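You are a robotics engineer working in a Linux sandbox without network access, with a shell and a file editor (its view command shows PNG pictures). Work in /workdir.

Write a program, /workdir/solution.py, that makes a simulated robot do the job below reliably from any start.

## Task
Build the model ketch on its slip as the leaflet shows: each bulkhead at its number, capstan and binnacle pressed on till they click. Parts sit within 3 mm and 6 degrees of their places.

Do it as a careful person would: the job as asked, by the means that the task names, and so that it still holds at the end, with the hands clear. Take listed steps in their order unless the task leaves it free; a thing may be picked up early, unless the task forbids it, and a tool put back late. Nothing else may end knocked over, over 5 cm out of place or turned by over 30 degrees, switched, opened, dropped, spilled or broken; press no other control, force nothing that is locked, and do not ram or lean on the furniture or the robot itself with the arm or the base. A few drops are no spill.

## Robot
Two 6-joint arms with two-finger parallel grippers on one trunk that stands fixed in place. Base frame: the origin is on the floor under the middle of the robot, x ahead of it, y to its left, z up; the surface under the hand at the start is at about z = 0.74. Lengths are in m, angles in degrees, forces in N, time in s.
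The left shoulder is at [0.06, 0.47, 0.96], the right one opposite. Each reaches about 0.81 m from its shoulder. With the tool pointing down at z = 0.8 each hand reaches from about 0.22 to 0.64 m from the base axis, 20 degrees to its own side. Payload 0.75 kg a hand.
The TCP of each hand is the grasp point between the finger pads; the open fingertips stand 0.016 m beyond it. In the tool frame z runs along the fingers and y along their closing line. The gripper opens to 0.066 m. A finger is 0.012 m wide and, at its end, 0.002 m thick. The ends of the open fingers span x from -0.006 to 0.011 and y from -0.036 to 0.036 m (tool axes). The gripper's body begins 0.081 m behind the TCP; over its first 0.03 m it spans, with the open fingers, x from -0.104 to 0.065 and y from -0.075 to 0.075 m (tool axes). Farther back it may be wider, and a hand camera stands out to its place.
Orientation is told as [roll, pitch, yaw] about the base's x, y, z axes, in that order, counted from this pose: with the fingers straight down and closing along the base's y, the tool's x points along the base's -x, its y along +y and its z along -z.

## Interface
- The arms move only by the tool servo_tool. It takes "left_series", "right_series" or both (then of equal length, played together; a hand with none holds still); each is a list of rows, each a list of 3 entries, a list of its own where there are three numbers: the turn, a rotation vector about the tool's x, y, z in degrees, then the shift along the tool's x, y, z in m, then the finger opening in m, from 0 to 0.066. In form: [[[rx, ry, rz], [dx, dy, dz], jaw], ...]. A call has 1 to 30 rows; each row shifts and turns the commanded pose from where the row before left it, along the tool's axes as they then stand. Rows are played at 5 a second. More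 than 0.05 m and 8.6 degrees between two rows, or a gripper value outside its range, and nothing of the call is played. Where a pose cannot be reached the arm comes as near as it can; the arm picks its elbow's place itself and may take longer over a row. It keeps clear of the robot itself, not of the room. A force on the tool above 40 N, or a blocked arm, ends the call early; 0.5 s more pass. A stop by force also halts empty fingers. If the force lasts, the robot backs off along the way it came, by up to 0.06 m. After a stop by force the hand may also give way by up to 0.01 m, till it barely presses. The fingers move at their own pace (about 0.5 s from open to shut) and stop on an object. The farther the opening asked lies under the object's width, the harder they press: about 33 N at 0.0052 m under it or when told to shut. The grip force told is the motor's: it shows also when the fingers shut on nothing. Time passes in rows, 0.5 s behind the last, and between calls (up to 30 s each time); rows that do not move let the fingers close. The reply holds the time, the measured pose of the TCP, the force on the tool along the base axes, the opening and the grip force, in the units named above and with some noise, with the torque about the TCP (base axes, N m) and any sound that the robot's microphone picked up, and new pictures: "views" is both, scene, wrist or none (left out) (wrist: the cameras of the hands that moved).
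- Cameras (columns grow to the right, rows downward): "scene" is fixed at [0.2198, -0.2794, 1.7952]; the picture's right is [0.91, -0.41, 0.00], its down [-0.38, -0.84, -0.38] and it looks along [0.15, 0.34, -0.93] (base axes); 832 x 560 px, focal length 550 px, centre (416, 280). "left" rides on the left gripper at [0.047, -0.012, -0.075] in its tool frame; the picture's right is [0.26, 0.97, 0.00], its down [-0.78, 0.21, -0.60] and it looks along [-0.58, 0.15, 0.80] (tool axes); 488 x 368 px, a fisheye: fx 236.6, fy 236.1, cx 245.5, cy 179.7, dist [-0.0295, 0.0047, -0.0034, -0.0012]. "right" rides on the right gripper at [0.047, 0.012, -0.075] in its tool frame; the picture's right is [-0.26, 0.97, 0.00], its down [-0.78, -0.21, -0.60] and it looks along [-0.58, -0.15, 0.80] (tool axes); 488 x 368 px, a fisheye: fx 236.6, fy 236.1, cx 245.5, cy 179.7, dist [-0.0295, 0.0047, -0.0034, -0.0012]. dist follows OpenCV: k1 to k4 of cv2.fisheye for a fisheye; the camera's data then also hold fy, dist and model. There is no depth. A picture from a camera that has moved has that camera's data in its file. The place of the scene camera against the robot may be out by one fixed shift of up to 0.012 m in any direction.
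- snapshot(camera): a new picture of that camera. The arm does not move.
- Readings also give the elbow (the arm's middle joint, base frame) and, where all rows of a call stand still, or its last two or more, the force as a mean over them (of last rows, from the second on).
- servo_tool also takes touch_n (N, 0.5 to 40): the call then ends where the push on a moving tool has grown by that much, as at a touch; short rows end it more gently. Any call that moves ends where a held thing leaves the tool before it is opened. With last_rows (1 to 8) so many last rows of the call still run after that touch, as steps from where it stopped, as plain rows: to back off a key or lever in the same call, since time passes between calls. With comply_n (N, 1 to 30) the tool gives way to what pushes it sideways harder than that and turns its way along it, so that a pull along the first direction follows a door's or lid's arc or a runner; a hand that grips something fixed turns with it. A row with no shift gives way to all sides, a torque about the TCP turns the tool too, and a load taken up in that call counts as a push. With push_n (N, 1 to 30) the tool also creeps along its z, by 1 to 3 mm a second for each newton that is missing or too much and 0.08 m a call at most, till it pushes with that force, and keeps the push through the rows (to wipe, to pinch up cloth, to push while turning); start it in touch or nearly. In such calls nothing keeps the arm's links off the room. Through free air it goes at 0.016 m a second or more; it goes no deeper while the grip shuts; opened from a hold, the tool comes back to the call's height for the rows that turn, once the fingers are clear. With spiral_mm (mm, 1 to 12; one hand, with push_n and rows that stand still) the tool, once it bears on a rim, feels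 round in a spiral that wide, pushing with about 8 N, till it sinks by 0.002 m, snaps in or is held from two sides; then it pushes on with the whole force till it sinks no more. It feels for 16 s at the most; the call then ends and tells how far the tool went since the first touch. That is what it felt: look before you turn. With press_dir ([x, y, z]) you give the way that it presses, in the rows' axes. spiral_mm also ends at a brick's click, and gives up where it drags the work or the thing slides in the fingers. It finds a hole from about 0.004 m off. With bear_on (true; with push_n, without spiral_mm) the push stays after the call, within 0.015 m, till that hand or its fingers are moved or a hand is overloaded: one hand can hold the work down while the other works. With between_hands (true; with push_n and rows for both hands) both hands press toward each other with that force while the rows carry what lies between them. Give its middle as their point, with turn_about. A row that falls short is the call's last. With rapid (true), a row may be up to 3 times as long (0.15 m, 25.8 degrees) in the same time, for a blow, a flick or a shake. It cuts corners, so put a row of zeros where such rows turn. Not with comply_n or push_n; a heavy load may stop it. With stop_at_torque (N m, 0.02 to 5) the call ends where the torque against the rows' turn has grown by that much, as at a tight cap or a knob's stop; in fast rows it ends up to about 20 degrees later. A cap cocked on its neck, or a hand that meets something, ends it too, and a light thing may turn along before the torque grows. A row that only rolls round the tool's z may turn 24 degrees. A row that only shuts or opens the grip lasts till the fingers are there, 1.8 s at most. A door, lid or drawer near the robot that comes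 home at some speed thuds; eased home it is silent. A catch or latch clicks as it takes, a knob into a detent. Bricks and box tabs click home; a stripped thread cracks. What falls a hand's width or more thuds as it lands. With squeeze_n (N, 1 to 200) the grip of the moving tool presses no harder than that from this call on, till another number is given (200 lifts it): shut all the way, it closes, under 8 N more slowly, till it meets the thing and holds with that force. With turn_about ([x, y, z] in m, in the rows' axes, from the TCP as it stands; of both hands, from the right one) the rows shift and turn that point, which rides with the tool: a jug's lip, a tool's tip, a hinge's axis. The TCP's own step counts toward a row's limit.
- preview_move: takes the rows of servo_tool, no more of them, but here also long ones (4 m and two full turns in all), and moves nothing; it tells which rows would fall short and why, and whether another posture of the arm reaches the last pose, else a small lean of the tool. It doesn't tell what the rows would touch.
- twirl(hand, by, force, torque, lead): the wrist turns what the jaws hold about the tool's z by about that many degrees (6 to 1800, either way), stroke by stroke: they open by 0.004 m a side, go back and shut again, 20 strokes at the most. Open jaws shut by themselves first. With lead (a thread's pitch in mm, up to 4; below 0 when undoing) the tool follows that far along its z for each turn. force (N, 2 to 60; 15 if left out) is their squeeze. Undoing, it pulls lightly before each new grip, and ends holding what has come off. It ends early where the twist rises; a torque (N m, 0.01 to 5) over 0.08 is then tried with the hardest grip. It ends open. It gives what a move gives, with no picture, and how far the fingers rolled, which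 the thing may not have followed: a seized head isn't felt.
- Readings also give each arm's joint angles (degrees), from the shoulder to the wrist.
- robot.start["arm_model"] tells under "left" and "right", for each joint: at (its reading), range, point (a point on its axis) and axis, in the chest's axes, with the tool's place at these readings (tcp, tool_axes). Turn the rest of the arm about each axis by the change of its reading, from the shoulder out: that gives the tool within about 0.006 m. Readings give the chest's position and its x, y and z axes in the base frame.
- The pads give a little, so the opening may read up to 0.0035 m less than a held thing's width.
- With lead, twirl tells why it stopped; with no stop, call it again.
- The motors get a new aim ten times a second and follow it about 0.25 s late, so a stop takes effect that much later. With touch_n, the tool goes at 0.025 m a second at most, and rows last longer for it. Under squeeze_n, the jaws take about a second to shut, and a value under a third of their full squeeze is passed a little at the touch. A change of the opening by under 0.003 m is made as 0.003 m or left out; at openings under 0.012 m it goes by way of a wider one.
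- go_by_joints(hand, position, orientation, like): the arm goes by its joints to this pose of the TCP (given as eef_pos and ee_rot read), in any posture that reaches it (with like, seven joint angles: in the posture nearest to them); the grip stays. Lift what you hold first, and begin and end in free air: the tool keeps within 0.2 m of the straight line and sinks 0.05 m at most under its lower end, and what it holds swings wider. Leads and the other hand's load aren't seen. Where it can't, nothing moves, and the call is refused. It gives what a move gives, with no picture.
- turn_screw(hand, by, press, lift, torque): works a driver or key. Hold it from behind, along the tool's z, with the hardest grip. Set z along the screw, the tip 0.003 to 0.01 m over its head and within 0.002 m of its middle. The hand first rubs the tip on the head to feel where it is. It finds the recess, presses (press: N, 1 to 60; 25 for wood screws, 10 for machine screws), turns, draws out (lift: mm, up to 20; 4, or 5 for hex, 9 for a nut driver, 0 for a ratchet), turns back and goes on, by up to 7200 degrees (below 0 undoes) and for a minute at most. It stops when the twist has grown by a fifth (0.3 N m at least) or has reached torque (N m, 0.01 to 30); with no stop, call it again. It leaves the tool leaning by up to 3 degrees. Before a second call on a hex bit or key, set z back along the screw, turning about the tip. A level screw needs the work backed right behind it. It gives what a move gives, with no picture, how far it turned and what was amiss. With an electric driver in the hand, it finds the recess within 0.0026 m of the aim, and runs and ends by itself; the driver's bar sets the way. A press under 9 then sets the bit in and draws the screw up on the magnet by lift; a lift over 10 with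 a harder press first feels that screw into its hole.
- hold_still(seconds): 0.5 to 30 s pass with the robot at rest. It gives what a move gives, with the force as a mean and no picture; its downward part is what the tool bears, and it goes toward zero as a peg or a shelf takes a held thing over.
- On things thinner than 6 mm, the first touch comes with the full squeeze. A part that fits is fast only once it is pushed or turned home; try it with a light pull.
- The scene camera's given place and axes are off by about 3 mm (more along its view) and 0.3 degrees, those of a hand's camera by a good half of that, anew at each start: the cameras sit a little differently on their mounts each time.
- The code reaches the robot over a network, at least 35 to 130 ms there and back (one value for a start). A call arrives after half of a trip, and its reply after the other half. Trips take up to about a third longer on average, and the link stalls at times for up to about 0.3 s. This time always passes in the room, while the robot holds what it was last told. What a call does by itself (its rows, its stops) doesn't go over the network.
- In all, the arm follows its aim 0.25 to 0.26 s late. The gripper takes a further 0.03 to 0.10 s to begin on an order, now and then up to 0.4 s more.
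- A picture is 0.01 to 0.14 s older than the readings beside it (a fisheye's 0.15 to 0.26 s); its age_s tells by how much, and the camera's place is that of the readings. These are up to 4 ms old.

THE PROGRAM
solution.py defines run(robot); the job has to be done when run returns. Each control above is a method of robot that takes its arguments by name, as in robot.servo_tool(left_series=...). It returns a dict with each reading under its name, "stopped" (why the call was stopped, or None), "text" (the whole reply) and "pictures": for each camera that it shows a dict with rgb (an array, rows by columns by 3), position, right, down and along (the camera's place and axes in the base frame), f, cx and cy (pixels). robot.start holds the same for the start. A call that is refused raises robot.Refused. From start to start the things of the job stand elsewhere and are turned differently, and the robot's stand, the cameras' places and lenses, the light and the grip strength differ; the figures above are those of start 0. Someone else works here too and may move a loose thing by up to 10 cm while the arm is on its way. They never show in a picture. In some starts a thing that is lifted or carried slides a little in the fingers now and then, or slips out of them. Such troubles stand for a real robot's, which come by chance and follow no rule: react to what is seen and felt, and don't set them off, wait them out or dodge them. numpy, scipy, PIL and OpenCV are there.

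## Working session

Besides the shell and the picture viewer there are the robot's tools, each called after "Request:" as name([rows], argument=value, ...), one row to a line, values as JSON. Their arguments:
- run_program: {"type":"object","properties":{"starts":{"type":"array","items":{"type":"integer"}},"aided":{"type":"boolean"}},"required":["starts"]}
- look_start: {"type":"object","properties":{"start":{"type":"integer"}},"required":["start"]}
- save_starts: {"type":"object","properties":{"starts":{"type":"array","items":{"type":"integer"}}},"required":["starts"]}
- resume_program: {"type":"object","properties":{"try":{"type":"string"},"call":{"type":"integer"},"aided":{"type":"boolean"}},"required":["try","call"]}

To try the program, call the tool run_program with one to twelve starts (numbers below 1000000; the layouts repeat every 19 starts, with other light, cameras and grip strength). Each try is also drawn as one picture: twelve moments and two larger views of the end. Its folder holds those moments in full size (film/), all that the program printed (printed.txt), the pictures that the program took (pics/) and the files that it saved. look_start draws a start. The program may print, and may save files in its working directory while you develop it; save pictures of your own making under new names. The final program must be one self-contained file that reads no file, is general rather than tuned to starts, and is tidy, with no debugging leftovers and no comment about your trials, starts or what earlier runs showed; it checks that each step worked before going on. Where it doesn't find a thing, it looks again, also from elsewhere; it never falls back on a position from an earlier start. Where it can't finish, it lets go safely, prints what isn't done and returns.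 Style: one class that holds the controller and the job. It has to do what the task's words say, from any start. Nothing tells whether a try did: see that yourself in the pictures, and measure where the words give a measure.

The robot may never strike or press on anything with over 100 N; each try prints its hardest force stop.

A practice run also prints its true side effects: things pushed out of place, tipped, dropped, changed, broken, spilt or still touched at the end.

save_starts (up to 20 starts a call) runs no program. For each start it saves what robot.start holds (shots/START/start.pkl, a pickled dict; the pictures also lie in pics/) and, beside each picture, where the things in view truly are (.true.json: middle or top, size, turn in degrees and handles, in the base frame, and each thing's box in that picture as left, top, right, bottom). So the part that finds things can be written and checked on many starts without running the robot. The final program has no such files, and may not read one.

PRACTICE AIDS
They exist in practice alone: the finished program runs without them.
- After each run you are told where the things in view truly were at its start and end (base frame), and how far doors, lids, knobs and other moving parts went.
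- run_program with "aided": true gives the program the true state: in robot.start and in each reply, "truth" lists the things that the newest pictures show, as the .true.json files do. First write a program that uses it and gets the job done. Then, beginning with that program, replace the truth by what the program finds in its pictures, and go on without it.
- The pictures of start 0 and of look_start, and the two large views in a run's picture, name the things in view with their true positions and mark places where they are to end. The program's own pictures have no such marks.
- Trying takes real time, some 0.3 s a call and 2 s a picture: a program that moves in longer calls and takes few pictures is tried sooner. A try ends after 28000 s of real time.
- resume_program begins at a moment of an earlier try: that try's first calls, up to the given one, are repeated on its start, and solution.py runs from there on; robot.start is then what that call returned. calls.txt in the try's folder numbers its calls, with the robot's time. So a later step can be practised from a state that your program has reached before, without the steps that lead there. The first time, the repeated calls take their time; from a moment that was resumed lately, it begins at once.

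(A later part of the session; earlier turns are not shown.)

```bash
cd /workdir && cat src/kit.py src/seek.py
```

```text
# ---------------------------------------------------------------- the kit
# Sizes in mm. Each thing's frame has its origin in the middle of its foot, z up and x toward the bow.

TABLE = 0.74
MAT = 8
STATIONS = 116 - 42.0 * np.arange(7)
HALF_BEAMS = (25, 40, 49, 53, 51, 45, 35)
RACK_PLACES = 44.0 * np.arange(-3, 4)
KEEL_TOP, DECK_TOP, HATCH_TOP = 85.7, 4.0, 16.2
BOW_PIN, STERN_PIN = 95.0, -115.0
FORE_STEP, AFT_STEP = 53.0, -73.0
SIDE_VIEW = (X, Z, -Y)
NUMBER_COLOURS = ('red', 'orange', 'yellow', 'green', 'blue', 'purple', 'white')


def pin(x, radius, foot, top):
    return lathe([(radius, foot), (radius, top - 2.7), (0.56 * radius, top)], x, 0, 12, True)


def rounded(half_x, half_y, radius):
    angle = np.radians([0, 30, 60, 90])
    corner = np.c_[half_x - radius + radius * np.cos(angle), half_y - radius + radius * np.sin(angle)]
    return np.r_[corner, corner[::-1] * (-1, 1), -corner, corner[::-1] * (1, -1)]


def slip_shape():
    top, low = KEEL_TOP, 59.8
    body = [(-157, low), (-157, 54.5), (-147, 16), (137, 16), (155.5, 50.5), (157.4, low)]
    stem = [(166.2, 101.8), (153.2, 101.8), (149.1, top)]
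    slots = [(x + side * half, z) for x in STATIONS
             for side, half, z in ((1, 4.3, top), (1, 3.07, top - 2.5), (1, 3.07, low),
                                   (-1, 3.07, low), (-1, 3.07, top - 2.5), (-1, 4.3, top))]
    ends = np.r_[152.5, STATIONS, -160.4]
    teeth = [rectangle(a + 3.4, b - 3.4, low, top) for a, b in zip(ends[1:], ends)]
    pieces = [box(-189.6, 189.6, -50.15, 50.15, 0, 16),
              prism(body[1:5] + stem + slots + [(-157, top)], -2.91, 2.91, SIDE_VIEW,
                    [body, stem + [body[-1], (149.1, low)]] + teeth)]
    for side in (-1, 1):
        pieces += [mark(rectangle(x - 12.14, x + 12.14, side * 23.77, side * 48.05), 16) for x in STATIONS]
        pieces += [box(-151, 139.7, side * 2.91, side * 4.0, 16, 29.1), box(-151, 139.7, side * 2.91, side * 18.1, 16, 17.4)]
        pieces += [box(x - 8.86, x + 8.86, side * 2.91, side * 8.8, 52, top) for x in (FORE_STEP, AFT_STEP)]
    return join(*pieces, pin(BOW_PIN, 2.5, top, 101), pin(STERN_PIN, 2.5, top, 101))


def rack_shape():
    ribs = [box(x + side * 3.45, x + side * 9.6, -35.1, 35.1, MAT, 20.4) for x in RACK_PLACES for side in (-1, 1)]
    return join(prism(rounded(159.8, 79.7, 6), 0, MAT), *ribs)


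def board_shape():
    return join(prism(rounded(164.8, 109.7, 6), 0, MAT), box(72, 148, -81, -55, MAT, 30))


def bench_room():
    """The bench's slab, the wall at its left end, and the room that the leaflet, the cloths and the next bench take up."""
    leaflet = prism([(-45, 0), (110, 280), (400, 280), (400, 0)], -240, 220, SIDE_VIEW)
    cloths = prism([(20, 0), (75, 55), (400, 55), (400, 0)], -600, 600, SIDE_VIEW)
    return join(box(-900, 900, -1200, 700, -50, 0), box(-900, 900, 592, 700, 0, 900), leaflet, cloths, box(-150, 400, -1200, -630, 0, 140))


def bulkhead_shape(beam):
    side = [(3.1, 24), (3.1, 3), (4.5, 0), (12, 0), (0.56 * beam, 11.6), (0.924 * beam, 34.7), (beam, 50)]
    wing = side[1:] + [(3.1, 50)]
    parts = [wing, [(-y, z) for y, z in wing], rectangle(-4, 4, 24, 50)]
    plate = prism(side + [(-y, z) for y, z in side[::-1]], -3.1, 3.1, (Y, Z, X), parts)
    tabs = [mark(rectangle(-12, 12, 27.7, 50), 3.1, (Y, Z, face)) for face in (X, -X)]
    return join(plate, *tabs, mark(rectangle(-3.1, 3.1, -12, 12), 50))


def deck_shape():
    side = [(149.4, 3), (137, 13.3), *zip(STATIONS, HALF_BEAMS), (-155, 29)]
    holes = [mark(circle(x, 0, r), DECK_TOP) for x, r in ((STERN_PIN, 2.8), (BOW_PIN, 3.4), (AFT_STEP, 5.3), (FORE_STEP, 5.3))]
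    pins = [pin(x, 2.8, DECK_TOP, 13.2) for x in (-49, -27)] + [pin(x, 2.3, HATCH_TOP, 23.5) for x in (7, 29)]
    return join(prism(side + [(x, -y) for x, y in side[::-1]], 0, DECK_TOP),
                box(-0.8, 37.2, -15, 15, DECK_TOP, HATCH_TOP), *holes, *pins)


def cabin_shape():
    roof = [(20.6, 22.5), (-20.6, 22.5)] + [(20.6 * y, 26.4 - 2.5 * y * y) for y in np.linspace(-1, 1, 7)]
    portholes = [mark(circle(x, 12.7, 2.9, 10), 19, (X, Z, face)) for x in (-12, 0, 12) for face in (Y, -Y)]
    return join(box(-21, 21, -19, 19, 0, 22.5), prism(roof, -22.7, 22.7, (Y, Z, X)), *portholes)


def dinghy_shape():
    angle = np.arange(24) * np.pi / 12
    along, across = np.cos(angle), np.sign(np.sin(angle)) * np.abs(np.sin(angle)) ** 1.34
    rings = [np.c_[a * along, b * across, np.full(24, z)]
             for a, b, z in ((23.4, 12.1, 0), (24, 12.55, 3), (23.6, 12.4, 7), (22.9, 10.4, 11), (21, 4.4, 15.6))]
    return join(loft(rings, True), box(-20.8, 20.8, -0.9, 0.9, 15.6, 16))


def capstan_shape():
    profile = [(11, 0), (11, 3.7), (7.6, 7), (7.2, 18), (10.9, 18.01), (10.9, 24), (5.5, 25.5), (0.5, 26)]
    return join(lathe(profile), mark(circle(0, 0, 3.4), 0, (Y, X, -Z)))


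def binnacle_shape():
    profile = [(9, 0), (9, 3), (6.7, 3.01), (6.7, 20.2), (8.9, 20.21), (8.9, 24), (7.6, 28), (5.1, 30.8), (0.5, 32.1)]
    return join(lathe(profile), mark(circle(0, 0, 2.5), 0, (Y, X, -Z)))


def mast_shape(height, collar):
    return join(lathe([(5, 0), (5, 60), (4.5, collar), (3.4, height)], count=16),
                lathe([(8.2, collar - 1.4), (8.2, collar + 1.4)], count=16), lathe([(4.4, height), (4.4, height + 2.4)], count=16))


def coat(colour, shape, count=24, key=False, outlined=False, cover=()):
    """Points of one colour, spread over those faces of a shape that no block covers. A key is a spot to search for,
    which may lie at any of its anchors; an outlined coat is not surrounded by its colour."""
    faces = [(b.corners[hull.simplices], hull.equations[:, :3]) for b in shape.blocks for hull in [ConvexHull(b.corners)]]
    corners, normals = (np.concatenate(v) for v in zip(*faces))
    area = np.linalg.norm(np.cross(corners[:, 1] - corners[:, 0], corners[:, 2] - corners[:, 0]), axis=1)
    for b in [*shape.blocks, *cover]:
        area[((corners.mean(1) + 0.1 * MM * normals) @ b.normals.T + b.offsets < 0).all(1)] = 0
    face = np.searchsorted(np.cumsum(area), (np.arange(count) + 0.5) / count * area.sum())
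    points = np.einsum('nk,nkd->nd', np.random.default_rng(0).dirichlet((1, 1, 1), count), corners[face])
    corners = corners.reshape(-1, 3)
    corners = corners[ConvexHull(corners).vertices]
    centre = (corners.min(0) + corners.max(0)) / 2
    return Record(colour=colour, points=points, normals=normals[face], corners=corners[::len(corners) // 50 + 1], key=key,
                  outlined=outlined, area=area.sum() / 2, centre=centre, anchors=centre[None], size=np.median(np.ptp(corners, axis=0)))


def make_coats():
    """The colours by which each thing is found."""
    def mat(x, y, *more):
        rim = [box(-x, x, side * (y - 9), side * y, 7, 8) for side in (-1, 1)] + [box(side * (x - 7), side * x, -y, y, 7, 8) for side in (-1, 1)]
        return [coat('mat', join(*rim), 120, True, True), *more]

    def mast(height, collar):
        shaft = coat('spar', lathe([(4.5, 0), (3.4, height)], count=8), 60, True, True)
        shaft.anchors = np.outer(np.arange(6, height, 12) * MM, Z)
        return [shaft, coat('white', lathe([(8.2, collar - 1.4), (8.2, collar + 1.4)], count=8), 16, True, True)]

    squares = [coat(colour, box(x - 11, x + 11, side * 25, side * 47, 15.9, 16), 12, colour in ('red', 'blue'))
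               for x, colour in zip(STATIONS, NUMBER_COLOURS) for side in (-1, 1)]
    coats = {'bench': [coat('bench', box(-395, -380, -596, 596, -1, 0), 120)],
             'slip': squares + [coat('brown', join(box(-188, -160, -50, 50, 15.9, 16), box(160, 188, -50, 50, 15.9, 16)), 80)],
             'rack': mat(159.8, 79.7, coat('wood', join(*[box(x - 9, x + 9, -34, 34, 20, 20.4) for x in RACK_PLACES]), 40)),
             'board': mat(164.8, 109.7, coat('wood', box(72, 148, -81, -55, 29.9, 30)), coat('mat', box(-150, 60, -75, -25, 7.9, 8), 60)),
             'deck': [coat('mahogany', box(-0.8, 37.2, -15, 15, DECK_TOP, HATCH_TOP), 40, True, True),
                      coat('wood', Record(blocks=deck_shape().blocks[:1]), 120, outlined=True)],
             'capstan': [coat('iron', capstan_shape(), 80, True, True)],
             'binnacle': [coat('brass', binnacle_shape(), 80, True, True)],
             'cabin': [coat('white', box(-22.7, 22.7, -20.4, 20.4, 25.9, 26), 80, True, True),
                       coat('mahogany', box(-21, 21, -18.8, 18.8, 0, 22.6), 40, True, True, cabin_shape().blocks[1:])],
             'dinghy': [coat('white', Record(blocks=dinghy_shape().blocks[:1]), 80, True, True)],
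             'short mast': mast(136, 106.2), 'tall mast': mast(186, 142.9)}
    for k, (colour, beam) in enumerate(zip(NUMBER_COLOURS, HALF_BEAMS)):
        legs = [box(-3.1, 3.1, side * 5, side * 0.5 * beam, 14, 26) for side in (-1, 1)]
        wings = [box(-3.1, 3.1, side * 14, side * 0.9 * beam, 36, 48) for side in (-1, 1)]
        coats[f'bulkhead {k + 1}'] = [coat(colour, box(-3.1, 3.1, -12, 12, 27.7, 50), 48, True, True), coat('wood', join(*legs, *wings), 30)]
    return coats


def pinches(point, closing, width, tilts, depths, cost=0.0, ahead=-Z):
    """Grasps as (pose, width, cost). They close along a line through a point; the fingers point ahead but for a tilt
    about that line, and their tips reach by one of the depths beyond the point."""
    grasps = []
    for tilt in tilts:
        along = turn(closing * tilt * DEG) @ ahead
        for across in (closing, -closing):
            axes = np.column_stack([np.cross(across, along), across, along])
            unseen = 0.3 * (axes[:2, 0] @ point[:2] > 0)
            grasps += [(pose((point + along * (depth - FINGERTIP / MM)) * MM, axes), width * MM,
                        cost + unseen + 0.6 * (min(abs(tilt), 90) / 60) ** 2 + 0.06 * (depths[0] - depth))
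                       for depth in depths]
    return grasps


def slip_ends():
    """The grasps of the keel's ends, which stay free under the deck."""
    grasps = pinches((161, 0, 94), Y, 6, (0, 20, 40, 60), (6,)) + pinches((-152, 0, 46), Y, 6, (-42, -50, -60), (5,))
    return np.array([tool for tool, _, _ in grasps])


def stances(shape, downs):
    """The poses in which a shape lies on a level top with one of these directions down."""
    corners = np.concatenate([b.corners for b in shape.blocks])
    tips = [Rotation.align_vectors([-Z], [down])[0].as_matrix() for down in downs]
    middle = (corners.min(0) + corners.max(0)) / 2
    return np.array([pose(np.r_[-(tip @ middle)[:2], -(corners @ tip[2]).min()], tip) for tip in tips])


def make_kit():
    """The bases and the parts, the parts in the leaflet's order."""
    tilts, steep = (0, 12, 25, 35, 45), (0, 15, 28, 40, 52, 65, 78, 90, 110, 135)
    both = tilts + tuple(-tilt for tilt in tilts[1:])

    def kind(shape, grasps=(), turns=1, host=None, x=0, z=0, entry=(0, 0), downs=(-Z,), clicks=False, twin=None, store=None,
             places=(), least=0.5, top=None):
        """A thing looks the same in so many turns about its z, and much the same when turned over by twin. A part has its
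        seat on a host; entry tells how high over the seat it is still clear of it, and how high it is already caught.
        Its store is a base with places that hold such parts. At least that share of its edges shows in a picture. Its top
        is the point on which it can be pressed."""
        turns = np.array([flat_pose(0, 0, 0, 2 * np.pi * k / turns) for k in range(turns)])
        poses, widths, costs = map(np.array, zip(*grasps or [(np.eye(4), 0, 0)]))
        return dict(shape=shape, solid=solid(shape.blocks), turns=turns, stances=stances(shape, downs), host=host,
                    grasps=Record(poses=turns[:, None] @ poses, widths=widths, costs=costs),
                    seat=pose((x * MM, 0, z * MM)), entry=entry[0] * MM, caught=entry[1] * MM, clicks=clicks,
                    twin=twin, store=store, places=np.array([pose(np.multiply(place, MM)) for place in places]), least=least,
                    top=Z * shape.a[:, 2].max() if top is None else np.array(top) * MM)

    def bulkhead(x, beam):
        grasps = [grasp for y in (18, 25) if y < beam - 6
                  for grasp in pinches((0, y, 41), X, 6, (10, 0, -15, -25, -35, -45), (8, 5), 0.02 * (y - 18))]
        grasps += pinches((0, 18, 41), X, 6, (-70, -110, -150), (6,), 0.5) + pinches((0, 8, 25), Z, 50, (0, 25, -25), (1.5, -0.5), 1, -X)
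        return kind(bulkhead_shape(beam), grasps, 2, 'slip', x, KEEL_TOP - 50, (50, 19), (X, -X, -Z), store='rack')

    def fitting(shape, head, width, x):
        height = shape.a[:, 2].max() / MM
        grasps = pinches((0, 0, head), Y, width, steep, (11, 8, 5)) + pinches((0, 0, 2), Y, width, (0, 35, 70, 95, 120), (6, 3.5), 1, Z)
        grasps += pinches((0, 0, height / 2), Z, height, (0, 25, -25), (6, 3.5), 1, -X)
        return kind(shape, grasps, 16, 'slip', x, KEEL_TOP + DECK_TOP, (12, 6), (-Z, X, -X, Z), True, pose(Z * height * MM, turn(X * np.pi)),
                    least=0.35)

    def mast(height, collar, x):
        grasps = pinches((0, 0, collar + 15), Y, 8.4, steep, (12, 4), collar / 80)
        grasps += [grasp for z in (70, collar - 24) for grasp in pinches((0, 0, z), Y, 9.6, steep[3:], (12, 3.5), (z - 70) / 50)]
        return kind(mast_shape(height, collar), grasps, 16, 'deck', x, 56 - KEEL_TOP, (34, 24), (X,), store='board', least=0.4)

    handles = ((11, 6), (-31, 6), (FORE_STEP, 17.7), (AFT_STEP, 17.7))
    kit = {'bench': dict(kind(bench_room()), shape=mark(rectangle(-395.8, 395.8, -596.6, 596.6), 0)),
           'slip': kind(slip_shape(), [g for x, w in handles for g in pinches((x, 0, 78), Y, w, both, (12, 7), abs(x) / 60)]),
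           'rack': kind(rack_shape(), [g for x in RACK_PLACES for g in pinches((x, 0, 17), X, 19, both, (7, 4), abs(x) / 100)],
                        places=[(x, 0, MAT) for x in RACK_PLACES]),
           'board': kind(board_shape(), twin=flat_pose(0, 0, 0, np.pi), places=[(85, -68, MAT), (135, -68, MAT)])}
    kit |= {f'bulkhead {k + 1}': bulkhead(x, beam) for k, (x, beam) in enumerate(zip(STATIONS, HALF_BEAMS))}
    hatch = pinches((18, 0, 12), Y, 30, both, (6, 3)) + pinches((18, 0, 12), X, 38, both, (6, 3))
    house = [grasp for closing, roof, walls in ((X, 45.4, 42), (Y, 40.8, 38)) for grasp in
             pinches((0, 0, 24), closing, roof, tilts + (60, 80), (12, 7)) + pinches((0, 0, 8), closing, walls, (0, 30, 60, 90), (6,), 1, Z)]
    boat = [grasp for depths, cost in (((3.5, 2), 0), ((0,), 1.3), ((-3,), 3)) for closing, width, more in ((Y, 25, 0), (X, 47.5, 0.6))
            for grasp in pinches((0, 0, 6), closing, width, tilts + (60,), depths, cost + more)]
    boat += pinches((0, 0, 3), Y, 25.5, (0, 30, 60), (5,), 1, Z) + pinches((0, 0, 3), X, 47.5, (0, 30, 60), (5,), 1, Z)
    kit['deck'] = kind(deck_shape(), hatch, 1, 'slip', 0, KEEL_TOP, (16, 10), twin=flat_pose(36 * MM, 0, 0, np.pi),
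                       top=(18, 0, HATCH_TOP))
    kit['capstan'] = fitting(capstan_shape(), 20, 22, BOW_PIN)
    kit['binnacle'] = fitting(binnacle_shape(), 23, 18, STERN_PIN)
    kit['cabin'] = kind(cabin_shape(), house, 2, 'deck', -38, DECK_TOP, (10, 4.5), (-Z, X, Y, Z), twin=flat_pose(0, 0, 0, np.pi / 2))
    kit['dinghy'] = kind(dinghy_shape(), boat, 2, 'deck', 18, HATCH_TOP + 1.6, (6.5, 2.5), (-Z, Z))
    kit['short mast'] = mast(136, 106.2, AFT_STEP)
    kit['tall mast'] = mast(186, 142.9, FORE_STEP)
    coats = make_coats()
    return {name: dict(fields, coats=coats[name], keys=[coat for coat in coats[name] if coat.key]) for name, fields in kit.items()}


# ---------------------------------------------------------------- finding things by their colours
# A colour is given against the bench's wood, in logarithms, by its ranges of red less green, blue less green and brightness.

PALETTE = {'bench': ((-0.05, 0.05), (-0.07, 0.07), (-0.7, 0.3)),
           'wood': ((0.0, 0.14), (-0.28, -0.06), (-1.0, 0.2)), 'mat': ((-0.5, -0.3), (0.0, 0.13), (-1.0, -0.2)),
           'brown': ((0.16, 0.26), (-0.15, -0.02), (-0.7, 0.0)), 'mahogany': ((0.18, 0.4), (-0.28, 0.1), (-1.7, -0.55)),
           'iron': ((-0.18, 0.0), (0.1, 0.3), (-1.8, -0.55)), 'brass': ((-0.25, 0.3), (-1.2, -0.42), (-1.5, 0.3)),
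           'spar': ((0.12, 0.27), (-0.38, -0.19), (-0.9, 0.1)), 'white': ((-0.14, -0.05), (0.14, 0.25), (-0.25, 0.7)),
           'red': ((0.5, 0.95), (0.0, 0.2), (-1.1, 0.0)), 'orange': ((0.27, 0.42), (-0.62, -0.33), (-1.2, 0.0)),
           'yellow': ((-0.04, 0.1), (-1.15, -0.5), (-1.2, 0.1)), 'green': ((-0.85, -0.45), (-0.4, -0.18), (-1.1, -0.2)),
           'blue': ((-0.85, -0.4), (0.42, 0.65), (-1.0, 0.1)), 'purple': ((0.05, 0.25), (0.5, 0.9), (-1.0, 0.0))}


def alike(first, second):
    """Whether two colours of the palette overlap."""
    return all(a[0] < b[1] and b[0] < a[1] for a, b in zip(PALETTE[first], PALETTE[second]))


def grid_points(*axes):
    return np.stack(np.meshgrid(*axes, indexing='ij'), -1).reshape(-1, len(axes))


def balance(view):
    """Express a picture's colours against the wood in it, and note where it shows nothing but the hands."""
    pixels = project(view, grid_points(np.arange(0.25, 0.65, 0.01), np.arange(-0.6, 0.6, 0.01), [TABLE]))
    shades = np.log(sample(view.smooth, pixels[in_picture(view, pixels)]) + 10)
    red, green, blue = shades.T
    wood = shades[(0 < red - green) & (red - green < 0.3) & (0.08 < green - blue) & (green - blue < 0.6) & (green > 4)]
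    tones = np.log(view.smooth + 10) - (np.median(wood, 0) if len(wood) > 20 else np.log([170, 148, 115]))
    view.tones = np.dstack([tones[..., 0] - tones[..., 1], tones[..., 2] - tones[..., 1], tones.mean(2)]).astype(np.float32)
    height, width = view.rgb.shape[:2]
    pixels = grid_points(np.arange(1.5, height, 4), np.arange(1.5, width, 4))[:, ::-1]
    far = view.pose[:3, 3] + pixel_rays(view, pixels) * (0.2 if view.fisheye else 1.1)
    free = (in_picture(view, pixels, 2) & in_sight(view, far)).reshape(height // 4, width // 4)
    view.free = cv2.resize(free.astype(np.float32), (width, height))


def colour_map(view, colour):
    """How much each pixel looks like a colour of the palette."""
    if colour not in view.maps:
        if not hasattr(view, 'tones'):
            balance(view)
        miss = (view.tones - np.clip(view.tones, *np.float32(PALETTE[colour]).T)) / np.float32((0.05, 0.05, 0.15))
        view.maps[colour] = np.exp(-np.sum(miss ** 2, 2) / 2) * view.free + 0.25 * (1 - view.free)
    return view.maps[colour]


def spots(views, key, points, taken, count):
    """Those of the points where the pictures best show a spot of the key's colour and size; taken are coats of
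    other things, as arrays of corners."""
    score = 0
    for view in views:
        shown = colour_map(view, key.colour) * view.free
        for corners in taken:
            outline = cv2.convexHull(np.clip(project(view, corners), -1e4, 1e4).astype(np.int32))
            cv2.polylines(cv2.fillConvexPoly(shown, outline, 0), [outline], True, 0, 5)
        width = 0.3 * key.size * view.focal[0] / np.linalg.norm(points.mean(0) - view.pose[:3, 3])
        shown = cv2.GaussianBlur(shown, (0, 0), width) - key.outlined * (key.size < 0.1) * cv2.GaussianBlur(shown, (0, 0), 2.5 * width)
        pixels = project(view, points)
        score = score + np.sqrt(np.maximum(sample(shown, pixels), 0) * in_picture(view, pixels))
    found = []
    while len(found) < count and score.max() > 0.1:
        found.append(points[score.argmax()])
        score = score * (np.linalg.norm(points - found[-1], axis=1) > min(0.6 * key.size, 0.03))
    return found


def coat_scores(views, coats, poses):
    """How well the pictures' colours agree with a thing at each of the poses; at most 1."""
    if len(poses) > 1000:
        return np.concatenate([coat_scores(views, coats, some) for some in np.array_split(poses, len(poses) // 1000 + 1)])
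    axes, origins = poses[:, :3, :3], poses[:, None, :3, 3]
    angles = np.arange(12) * np.pi / 6
    total = weights = 1e-6
    for view, coat in ((view, coat) for view in views for coat in coats):
        def shown(points):
            return sample(colour_map(view, coat.colour), project(view, points @ axes.transpose(0, 2, 1) + origins))

        sight = unit((view.pose[:3, 3] - origins) @ axes - coat.centre)
        slant = np.maximum(np.sum(coat.normals * sight, 2), 0)
        facing = np.minimum(3 * slant, 1)
        score = np.sum(facing * shown(coat.points), 1) / (facing.sum(1) + 1e-6)
        if coat.outlined:
            first = unit(np.cross(sight, (0.5, 0.6, 0.7)))
            ways = np.cos(angles)[:, None] * first + np.sin(angles)[:, None] * np.cross(sight, first)
            margin = 1.5 * MM + 0.04 * coat.size + 0.8 * np.linalg.norm(origins - view.pose[:3, 3], axis=2, keepdims=True) / view.focal[0]
            ring = coat.corners[np.argmax(ways @ coat.corners.T, 2)] + margin * ways
            score = score - shown(np.concatenate([ring, (ring + np.roll(ring, 1, 1)) / 2], 1)).mean(1)
        weight = np.sqrt(slant.mean(1) * coat.area) * (2 if coat.key else 1)
        total, weights = total + weight * score, weights + weight
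    return total / weights


def scatter(thing, poses, spread, random):
    """The poses, each shifted and turned about the thing's middle by a random step of the spread."""
    steps, out = random.normal(size=(len(poses), spread.shape[1])) @ spread.T, poses.copy()
    out[:, :3, :3] = Rotation.from_rotvec(steps[:, 3:]).as_matrix() @ poses[:, :3, :3]
    out[:, :3, 3] += steps[:, :3] + (poses - out)[:, :3, :3] @ thing.solid.centre
    return out


def climb(views, thing, poses, spread, keep):
    """Take the poses whose colours agree best and improve them by random steps; gives them best first, with their scores."""
    random = np.random.default_rng(0)
    poses = poses[np.argsort(-coat_scores(views, thing.coats, poses))[:keep]]
    for scale in (1, 1, 0.6, 0.6, 0.35, 0.2):
        trials = scatter(thing, np.repeat(poses, 24, 0), scale * spread, random)
        trials[::24] = poses
        scores = coat_scores(views, thing.coats, trials).reshape(-1, 24)
        poses, scores = trials[scores.argmax(1) + 24 * np.arange(len(scores))], scores.max(1)
    return poses[np.argsort(-scores)], np.sort(scores)[::-1]


def distinct(thing, poses, shift, angle):
    """The indices of the poses that are not like an earlier one."""
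    kept = []
    for k, T in enumerate(poses):
        alike = (np.trace((T @ thing.turns)[:, :3, :3] @ poses[j, :3, :3].T, axis1=1, axis2=2).max() > 1 + 2 * np.cos(angle)
                 and np.linalg.norm(apply(T, thing.solid.centre) - apply(poses[j], thing.solid.centre)) < shift for j in kept)
        if not any(alike):
            kept.append(k)
    return kept


def poses_at(point, key, tips, count):
    """Poses that put a key at the point, with the thing tipped in the given ways and turned in so many; a long key
    takes more turns."""
    count *= 1 + len(key.anchors) // 3
    yaws = np.array([turn(Z * 2 * np.pi * k / count) for k in range(count)])
    poses = np.tile(np.eye(4), (len(key.anchors), len(tips), count, 1, 1))
    poses[..., :3, :3] = yaws @ np.array(tips)[:, None]
    poses[..., :3, 3] = point - np.einsum('a...ij,aj->a...i', poses[..., :3, :3], key.anchors)
    return poses.reshape(-1, 4, 4)


def play_of(shift, angle):
    """A spread of shifts along the base's axes and turns about them."""
    return swing(np.eye(4), np.zeros(3), shift, angle)


def recognise(views, thing, poses, spread, others):
    """Fit a thing's edges from each of the poses; gives the fit whose edges and colours agree best."""
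    def ranked(starts, reaches, spacing):
        fits = []
        for T in starts:
            about = spread.copy()
            about[:3] += np.cross(spread[3:].T, -T[:3, :3] @ thing.solid.centre).T
            fits.append(fit_shape(views, thing.shape, T, about, others, reaches, spacing=spacing))
        for fit, score in zip(fits, coat_scores(views, thing.coats, np.array([fit.pose for fit in fits]))):
            fit.score = score
        return sorted(fits, key=lambda fit: -fit.merit - 0.3 * fit.score)

    poses = np.array([fit.pose for fit in ranked(poses, (8, 5), 4.0)])
    poses = poses[distinct(thing, poses, 3 * MM, 10 * DEG)[:5]]
    if thing.twin is not None:
        poses = np.r_[poses, poses[:2] @ thing.twin]
    best = ranked(poses, (5, 3, 2, 2), 2.5)[0]
    if best.share > 0.75 or best.score < 0.25:
        return best
    poses = scatter(thing, np.array([best.pose] * 8), 0.6 * spread, np.random.default_rng(0))
    return ranked([best.pose, *poses], (6, 4, 3, 2, 2), 2.5)[0]


def any_attitude(views, thing, key, point, others):
    """Fit a thing whose key is at the point, however it is turned."""
    if len(thing.turns) > 2:
        tips = [turn(X * angle * DEG) for angle in range(0, 181, 30 if len(key.anchors) == 1 else 10)]
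    else:
        downs = [down for down in grid_points(*[(-1, 0, 1)] * 3) if 0 < np.abs(down).sum() < 3]
        tips = [Rotation.align_vectors([-Z], [down])[0].as_matrix() for down in downs]
    poses, _ = climb(views, thing, poses_at(point, key, tips, 16), play_of(2 * MM, 0), 300)
    poses = poses[distinct(thing, poses, 1, 20 * DEG)[:48]]
    if thing.solid.radius > 0.036:
        poses, _ = climb(views, thing, poses, play_of(2 * MM, 8 * DEG), 24)
    return recognise(views, thing, poses, play_of(3 * MM, 15 * DEG), others)


def any_slide(views, thing, tool, grip, others):
    """Fit a held thing that may have slid and swung between the fingers."""
    steps = grid_points(*[np.arange(-9, 10, 3) * MM] * 2, np.arange(-48, 49, 6) * DEG)
    poses = np.array([tool @ PADS @ pose((x, 0, z), turn(Y * angle)) @ inverse(PADS) @ grip for x, z, angle in steps])
    scores = coat_scores(views, thing.coats, poses) - np.sum((steps * (20, 20, 0.3)) ** 2, 1)
    poses = poses[np.argsort(-scores)[:200]]
    poses = poses[distinct(thing, poses, 4 * MM, 8 * DEG)[:24]]
    return recognise(views, thing, np.r_[poses, [tool @ grip]], play_of(2 * MM, 5 * DEG), others)


def astray(T, goal):
    """How far a base stands from a goal, with its turn counted as a length."""
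    return np.linalg.norm(difference(T, goal) * (1, 1, 0, 0, 0, 0.12))


def aim_off(tries):
    """Where to aim beside the measured seat after so many tries that landed on its rim."""
    return (tries > 1) * 0.9 * MM * np.array([np.cos(2.4 * tries), np.sin(2.4 * tries), 0])
```

```bash
cd /workdir && cat src/move.py
```

```text
    # ------------------------------------------------------------ moving
    # The joints have friction, so each trails the motors' aim by a lead that depends on the way it last moved.

    def other(self, arm):
        return self.arms['left' if arm.name == 'right' else 'right']

    def play(self, arm, aims, rest=1, stride=0.045, **options):
        """Lead the motors' aim through these poses, then let the arm come to rest."""
        rows, jaw = [], float(np.clip(arm.jaw, 0, WIDEST))
        for aim in aims:
            step = difference(aim, arm.aim)
            count = int(max(np.linalg.norm(step[:3]) / stride, np.linalg.norm(step[3:]) / (8 * DEG))) + 1
            for _ in range(count):
                shift, angle = (step / count).reshape(2, 3) @ arm.aim[:3, :3]
                rows.append([(angle / DEG).tolist(), shift.tolist(), jaw])
                arm.aim = nudged(arm.aim, step / count)
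        rows += [[[0, 0, 0], [0, 0, 0], jaw]] * rest
        for first in range(0, len(rows), 30):
            self.read(self.robot.servo_tool(**{arm.name + '_series': rows[first:first + 30]}, **options))
            if self.reply['stopped'] or 'out of reach' in self.reply['text']:
                arm.aim, arm.synced = arm_frames(arm.shoulder, arm.q).tool, False
                raise RuntimeError(f"the {arm.name} arm stopped short: {self.reply['stopped'] or 'out of reach'}")

    def sync(self, arm):
        """Rows are steps from the motors' aim, which a move by joints makes known."""
        if not arm.synced:
            arm.aim, arm.synced = arm_frames(arm.shoulder, arm.q + joint_leads(arm.q)[0] / 2).tool, True
            angles = Rotation.from_matrix(arm.aim[:3, :3] @ FINGERS_DOWN).as_euler('xyz', degrees=True)
            self.read(self.robot.go_by_joints(hand=arm.name, position=arm.aim[:3, 3].tolist(), orientation=angles.tolist(),
                                              like=list(self.reply[arm.name + '_joint angles'])))

    def follow(self, arm, path, **options):
        """Move through true joint angles, with the leads that the joints need."""
        here, lead, aims = self.joints(arm), solve_joints(arm.shoulder, arm.aim) - arm.q, []
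        for q in path:
            lead, here = np.clip(lead + 8 * (q - here), *joint_leads(q)), q
            aims.append(arm_frames(arm.shoulder, q - arm.errors.sum(0) + lead).tool)
        self.play(arm, aims, **options)

    def glide(self, arm, *goals, pace=0.012, **options):
        """Move the tool along straight lines, by pace in each row."""
        here, path = self.place(arm), []
        for goal in goals:
            step = difference(goal, here)
            count = int((np.linalg.norm(step[:3]) + 0.15 * np.linalg.norm(step[3:])) / pace) + 1
            path += [nudged(here, step * k / count) for k in range(1, count + 1)] + [goal]
            here = goal
        self.follow(arm, solve_joints(arm.shoulder, np.array(path)), **options)

    def set_jaw(self, arm, opening, **options):
        if opening != arm.jaw:
            arm.jaw = opening
            self.play(arm, [], rest=2, **options)

    def bodies(self, arm, q=None, opening=None):
        """The hand, the arm and what the hand holds, as (solid, pose)."""
        frames = arm_frames(arm.shoulder, self.joints(arm) if q is None else q)
        held = [(arm.held.solid, frames.tool @ arm.held.local)] if arm.held else []
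        links = [(HAND[3], frames.forearm), (UPPER_ARM, frames.upper)]
        return hand_bodies(frames.tool, arm.width if opening is None else opening) + links + held

    def obstacles(self, *but):
        """The room and the things that no hand holds."""
        held = [arm.held for arm in self.arms.values()]
        fixed = [STAND] + [UNSEEN] * (not self.board.known)
        return [(thing.solid, self.place(thing)) for thing in self.known(*but, *held)] + [(body, np.eye(4)) for body in fixed]

    def raised(self, arm, q, shift):
        """The posture with the tool shifted, and drawn in as far as it takes to stay within reach."""
        tool = shifted(arm_frames(arm.shoulder, q).tool, shift)
        inward = -np.array([np.cos(q[0]), np.sin(q[0]), 0])
        postures = solve_joints(arm.shoulder, np.array([shifted(tool, inward * k * 0.02) for k in range(8)]))
        return np.clip(postures[np.argmax(joint_room(postures) > 0)], JOINT_LOW, JOINT_HIGH)

    def find_route(self, arm, end, margin=0.022, slack=0.0):
        """Postures to pass on the way to the end, with straight moves of the joints between them. Where the start or the
        end is tighter than the margin, the gap has to grow with the distance from it, beyond a slack."""
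        start, obstacles = self.joints(arm), self.obstacles() + self.bodies(self.other(arm))
        opening = arm.width if arm.held else min(arm.width, arm.jaw)
        tight = [(q, clearance(self.bodies(arm, q, opening), obstacles, margin)) for q in (start, end)]
        tight = [(q, gap) for q, gap in tight if gap < margin]

        def free(q):
            need = min([margin] + [gap - 2 * MM + 0.2 * max(sweep(arm.shoulder, q, near) - slack, 0) for near, gap in tight])
            return clearance(self.bodies(arm, q, opening), obstacles, margin, need) >= need

        def ways_out(q):
            back = -arm_frames(arm.shoulder, q).tool[:3, 2]
            shifts = [Z * 0.04, Z * 0.09, Z * 0.16, Z * 0.24, back * 0.07, back * 0.14, back * 0.1 + Z * 0.1]
            shifts += [(x, y, 0.14) for x, y in circle(0, 0, 0.05, 6)] * bool(slack)
            return [self.raised(arm, q, shift) for shift in shifts] + [np.r_[q[0], folded[1:5], q[5]] for folded in (REST, UPRIGHT)]

        @lru_cache(maxsize=None)
        def length(a, b):
            return sweep(arm.shoulder, stops[a], stops[b])

        @lru_cache(maxsize=None)
        def passable(a, b):
            shares = np.linspace(1, 0, int(length(a, b) / 0.02) + 2, endpoint=False)
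            return all(free(stops[a] + share * (stops[b] - stops[a])) for k in (0, 2, 1, 3) for share in shares[k::4])

        stops = [start, *ways_out(start), *ways_out(end), end]
        last, half = len(stops) - 1, len(stops) // 2
        routes = [sorted({0, a, b, last}) for a in range(half) for b in range(half, last + 1)]
        for route in sorted(routes, key=lambda route: sum(map(length, route, route[1:])) + 0.03 * len(route)):
            if all(map(passable, route, route[1:])):
                return [stops[k] for k in route[1:]]
        return None

    def travel(self, arm, goal, jaw=None):
        """Bring the arm to a posture, or its tool to a pose, keeping clear of everything. If a new opening is given, the
        fingers have the narrower one on the way."""
        self.sync(arm)
        end, other = goal if goal.ndim == 1 else solve_joints(arm.shoulder, goal), self.other(arm)
        jaw = arm.jaw if jaw is None else jaw
        arm.jaw = min(arm.jaw, jaw)
        route = clearance(self.bodies(arm, end), self.bodies(other), 0.03) >= 0.03 and self.find_route(arm, end)
        if not route and not self.resting(other) and goal is not REST:
            self.rest(other)
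            route = self.find_route(arm, end)
        route = route or self.find_route(arm, end, 0.02, 0.07) or self.find_route(arm, end, 0.01, 0.2)
        if not route:
            raise RuntimeError(f'no free way for the {arm.name} arm')
        here, path = self.joints(arm), []
        for q in route:
            count = int(max(sweep(arm.shoulder, here, q) / 0.045, np.linalg.norm(q - here) / (7 * DEG))) + 2
            path += list(np.linspace(here, q, count + 1)[1:]) + [q]
            here = q
        self.follow(arm, path)
        self.set_jaw(arm, jaw)

    def resting(self, arm):
        return np.abs(self.joints(arm) - REST).max() < 8 * DEG

    def rest(self, arm):
        if not self.resting(arm):
            self.travel(arm, REST)

    # ------------------------------------------------------------ fine moves
    # They come in from above and from one side, so that no joint has to turn back through its friction.

    def tool_for(self, arm, node, goal):
        """The pose of the tool that brings the node, which is the arm or rides on it, to the goal."""
        return goal if node is arm else goal @ inverse(node.local)

    def drifts(self, arm):
        """The outward direction, and how far the wrist goes that way for its descent when only the shoulder, or only
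        the elbow, bends."""
        q = self.joints(arm)
        points, outward = arm_frames(arm.shoulder, q).points, np.array([np.cos(q[0]), np.sin(q[0]), 0])
        return outward, *[(points[4] - point)[2] / ((points[4] - point) @ outward) for point in points[1:3]]

    def close_in(self, arm, node, goal, height, angle=0.6 * DEG):
        """Bring the node to the given height over the goal."""
        tool = self.tool_for(arm, node, goal)
        outward, shoulder, elbow = self.drifts(arm)
        slope = -outward * (max((shoulder + elbow) / 2, -0.3) if shoulder > 0.03 else 0.3) - 0.3 * np.cross(Z, outward)
        self.glide(arm, shifted(tool, Z * (height + 0.034) + slope * 0.027), shifted(tool, Z * (height + 0.02) + slope * 0.014))
        for _ in range(3):
            error = difference(tool, self.place(arm))[3:]
            if np.linalg.norm(error) < angle:
                break
            self.play(arm, [nudged(arm.aim, np.r_[0, 0, 0, error])])
        while self.height(node, goal) > height + 0.4 * MM:
            left = self.height(node, goal) - height
            step = min(left, 3.5 * MM if left > 7 * MM else 2.5 * MM)
            self.step_down(arm, node, shifted(goal, slope * max(left - step - 4 * MM, 0)), step)
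            if self.lag(arm) > 7 * MM:
                raise RuntimeError(f'the {arm.name} hand met something on its way down')

    def height(self, node, goal):
        return self.place(node)[2, 3] - goal[2, 3]

    @staticmethod
    def lag(arm):
        """How far the arm is held back from going down; it pushes with about 1 N for each mm."""
        free = arm_frames(arm.shoulder, arm.q + np.r_[0, joint_leads(arm.q)[1][1], -0.4 * DEG, 0, 0, 0]).tool
        return free[2, 3] - arm.aim[2, 3]

    def step_down(self, arm, node, goal, step, gain=0.8):
        """One step down that also steers the node over the goal."""
        miss = gain * (goal[:3, 3] - self.place(node)[:3, 3]) * (1, 1, 0)
        outward, _, elbow = self.drifts(arm)
        miss += outward * max(min(elbow, 0) * step - miss @ outward, 0)
        self.play(arm, [shifted(arm.aim, miss - Z * step)], rest=0, stride=5 * MM)

    def lower(self, arm, node, goal, height, push, step=3 * MM, gain=0.6):
        """Go down to a height over the goal, unless the arm is held back by push; tells whether it got there."""
        while self.height(node, goal) > height + 0.4 * MM:
            if self.lag(arm) > push:
                return False
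            self.step_down(arm, node, goal, min(step, self.height(node, goal) - height + 0.4 * MM), gain)
        return True

    def reach_in(self, arm, goal):
        """Go the last bit along the fingers."""
        for back in (0.014, 0.007, 0):
            self.play(arm, [shifted(arm.aim, 0.8 * difference(goal @ pose(-Z * back), self.place(arm))[:3])], stride=5 * MM)

    def press(self, arm, tool, force):
        """Add to the push straight down. Each joint is led by as much as it will give, and the tool is kept over its pose."""
        frames = arm_frames(arm.shoulder, self.joints(arm))
        motions = np.c_[np.cross(frames.axes, frames.tool[:3, 3] - frames.points), frames.axes]
        miss = difference(tool, frames.tool) * (1, 1, 0, 1, 1, 1)
        self.play(arm, [nudged(arm.aim, 0.5 * miss - force * (motions[:, 2] / STIFFNESS) @ motions)], rest=0, stride=8 * MM)

    def ease(self, arm):
        """Stop pushing down."""
        if self.lag(arm) > 3 * MM:
            self.play(arm, [shifted(arm.aim, Z * (self.lag(arm) - 2 * MM))], rest=0, stride=8 * MM)

    # ------------------------------------------------------------ choosing where to look from

    def viewpoint(self, arm, point, things, sights=(), ranges=(0.13, 0.18, 0.25), avoid=(), along=np.zeros(3)):
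        """A posture from which the arm's camera sees much of the things at the point; if it can, it looks along the
        given line and far from the earlier sights. None if there is no such posture."""
        lens, mount, other = arm.camera.lens, arm.camera.local, self.other(arm)
        azimuth, rise, reach = (v.ravel() for v in np.meshgrid(np.arange(0, 360, 20) * DEG, np.radians([18, 33, 50, 70]), ranges))
        sight = -np.c_[np.cos(azimuth) * np.cos(rise), np.sin(azimuth) * np.cos(rise), np.sin(rise)]
        ahead = unit(Z * 0.17 - mount[:3, 3])
        own = np.array([unit(np.cross(Y, ahead)), np.cross(ahead, unit(np.cross(Y, ahead))), ahead])
        level = unit(np.cross(Z, sight))
        roll = np.arange(8)[:, None, None] * np.pi / 4
        first = np.cos(roll) * level + np.sin(roll) * np.cross(sight, level)
        tools = np.tile(np.eye(4), (8, len(sight), 1, 1))
        tools[..., :3, :3] = np.stack([first, np.cross(sight, first), np.broadcast_to(sight, first.shape)], -1) @ own
        tools[..., :3, 3] = point - sight * reach[:, None] - tools[..., :3, :3] @ mount[:3, 3]
        q = solve_joints(arm.shoulder, tools)
        cost = 0.15 * np.linalg.norm(q - self.joints(arm), axis=-1) + sum(2.5 * (sight @ s) ** 2 for s in sights)
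        cost -= 2 * np.minimum(np.abs(sight @ along), 0.75) + np.minimum(np.sin(rise), 0.7)
        fresh = (sight @ np.reshape(sights, (-1, 3)).T < 0.88).all(1)
        cost = np.where((joint_room(q - arm.errors.sum(0)) > 4 * DEG) & fresh, cost, np.inf)
        obstacles = self.obstacles() + self.bodies(other) + list(avoid)
        options = []
        for k in np.argsort(cost.min(0) + np.log(reach)):
            rolls = (r for r in np.argsort(cost[:, k]) if np.isfinite(cost[r, k]))
            r = next((r for r in rolls if clearance(self.bodies(arm, q[r, k], WIDEST), obstacles, 0.03, 0.03) >= 0.03), None)
            if r is not None:
                lens.pose = tools[r, k] @ mount
                lens.screens = [(hand_screen(WIDEST, True), tools[r, k]), *self.screens(other)]
                worth = 0.0 if things else -np.log(reach[k])
                for thing in things:
                    place = self.place(thing)
                    edges = edge_points(lens, thing.shape, place, self.shapes(thing), 6)
                    near = np.exp(-(np.linalg.norm(apply(place, edges.points) - point, axis=1) / 0.08) ** 2)
                    worth += np.log(near.sum() + 1)
                options.append((cost[r, k] - worth, r, k))
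                if len(options) == 20:
                    break
        return q[min(options)[1:]] if options else None

    def sight(self, camera, point):
        return unit(point - self.place(camera)[:3, 3])

    def middle(self, thing):
        return apply(self.place(thing), thing.solid.centre)
```

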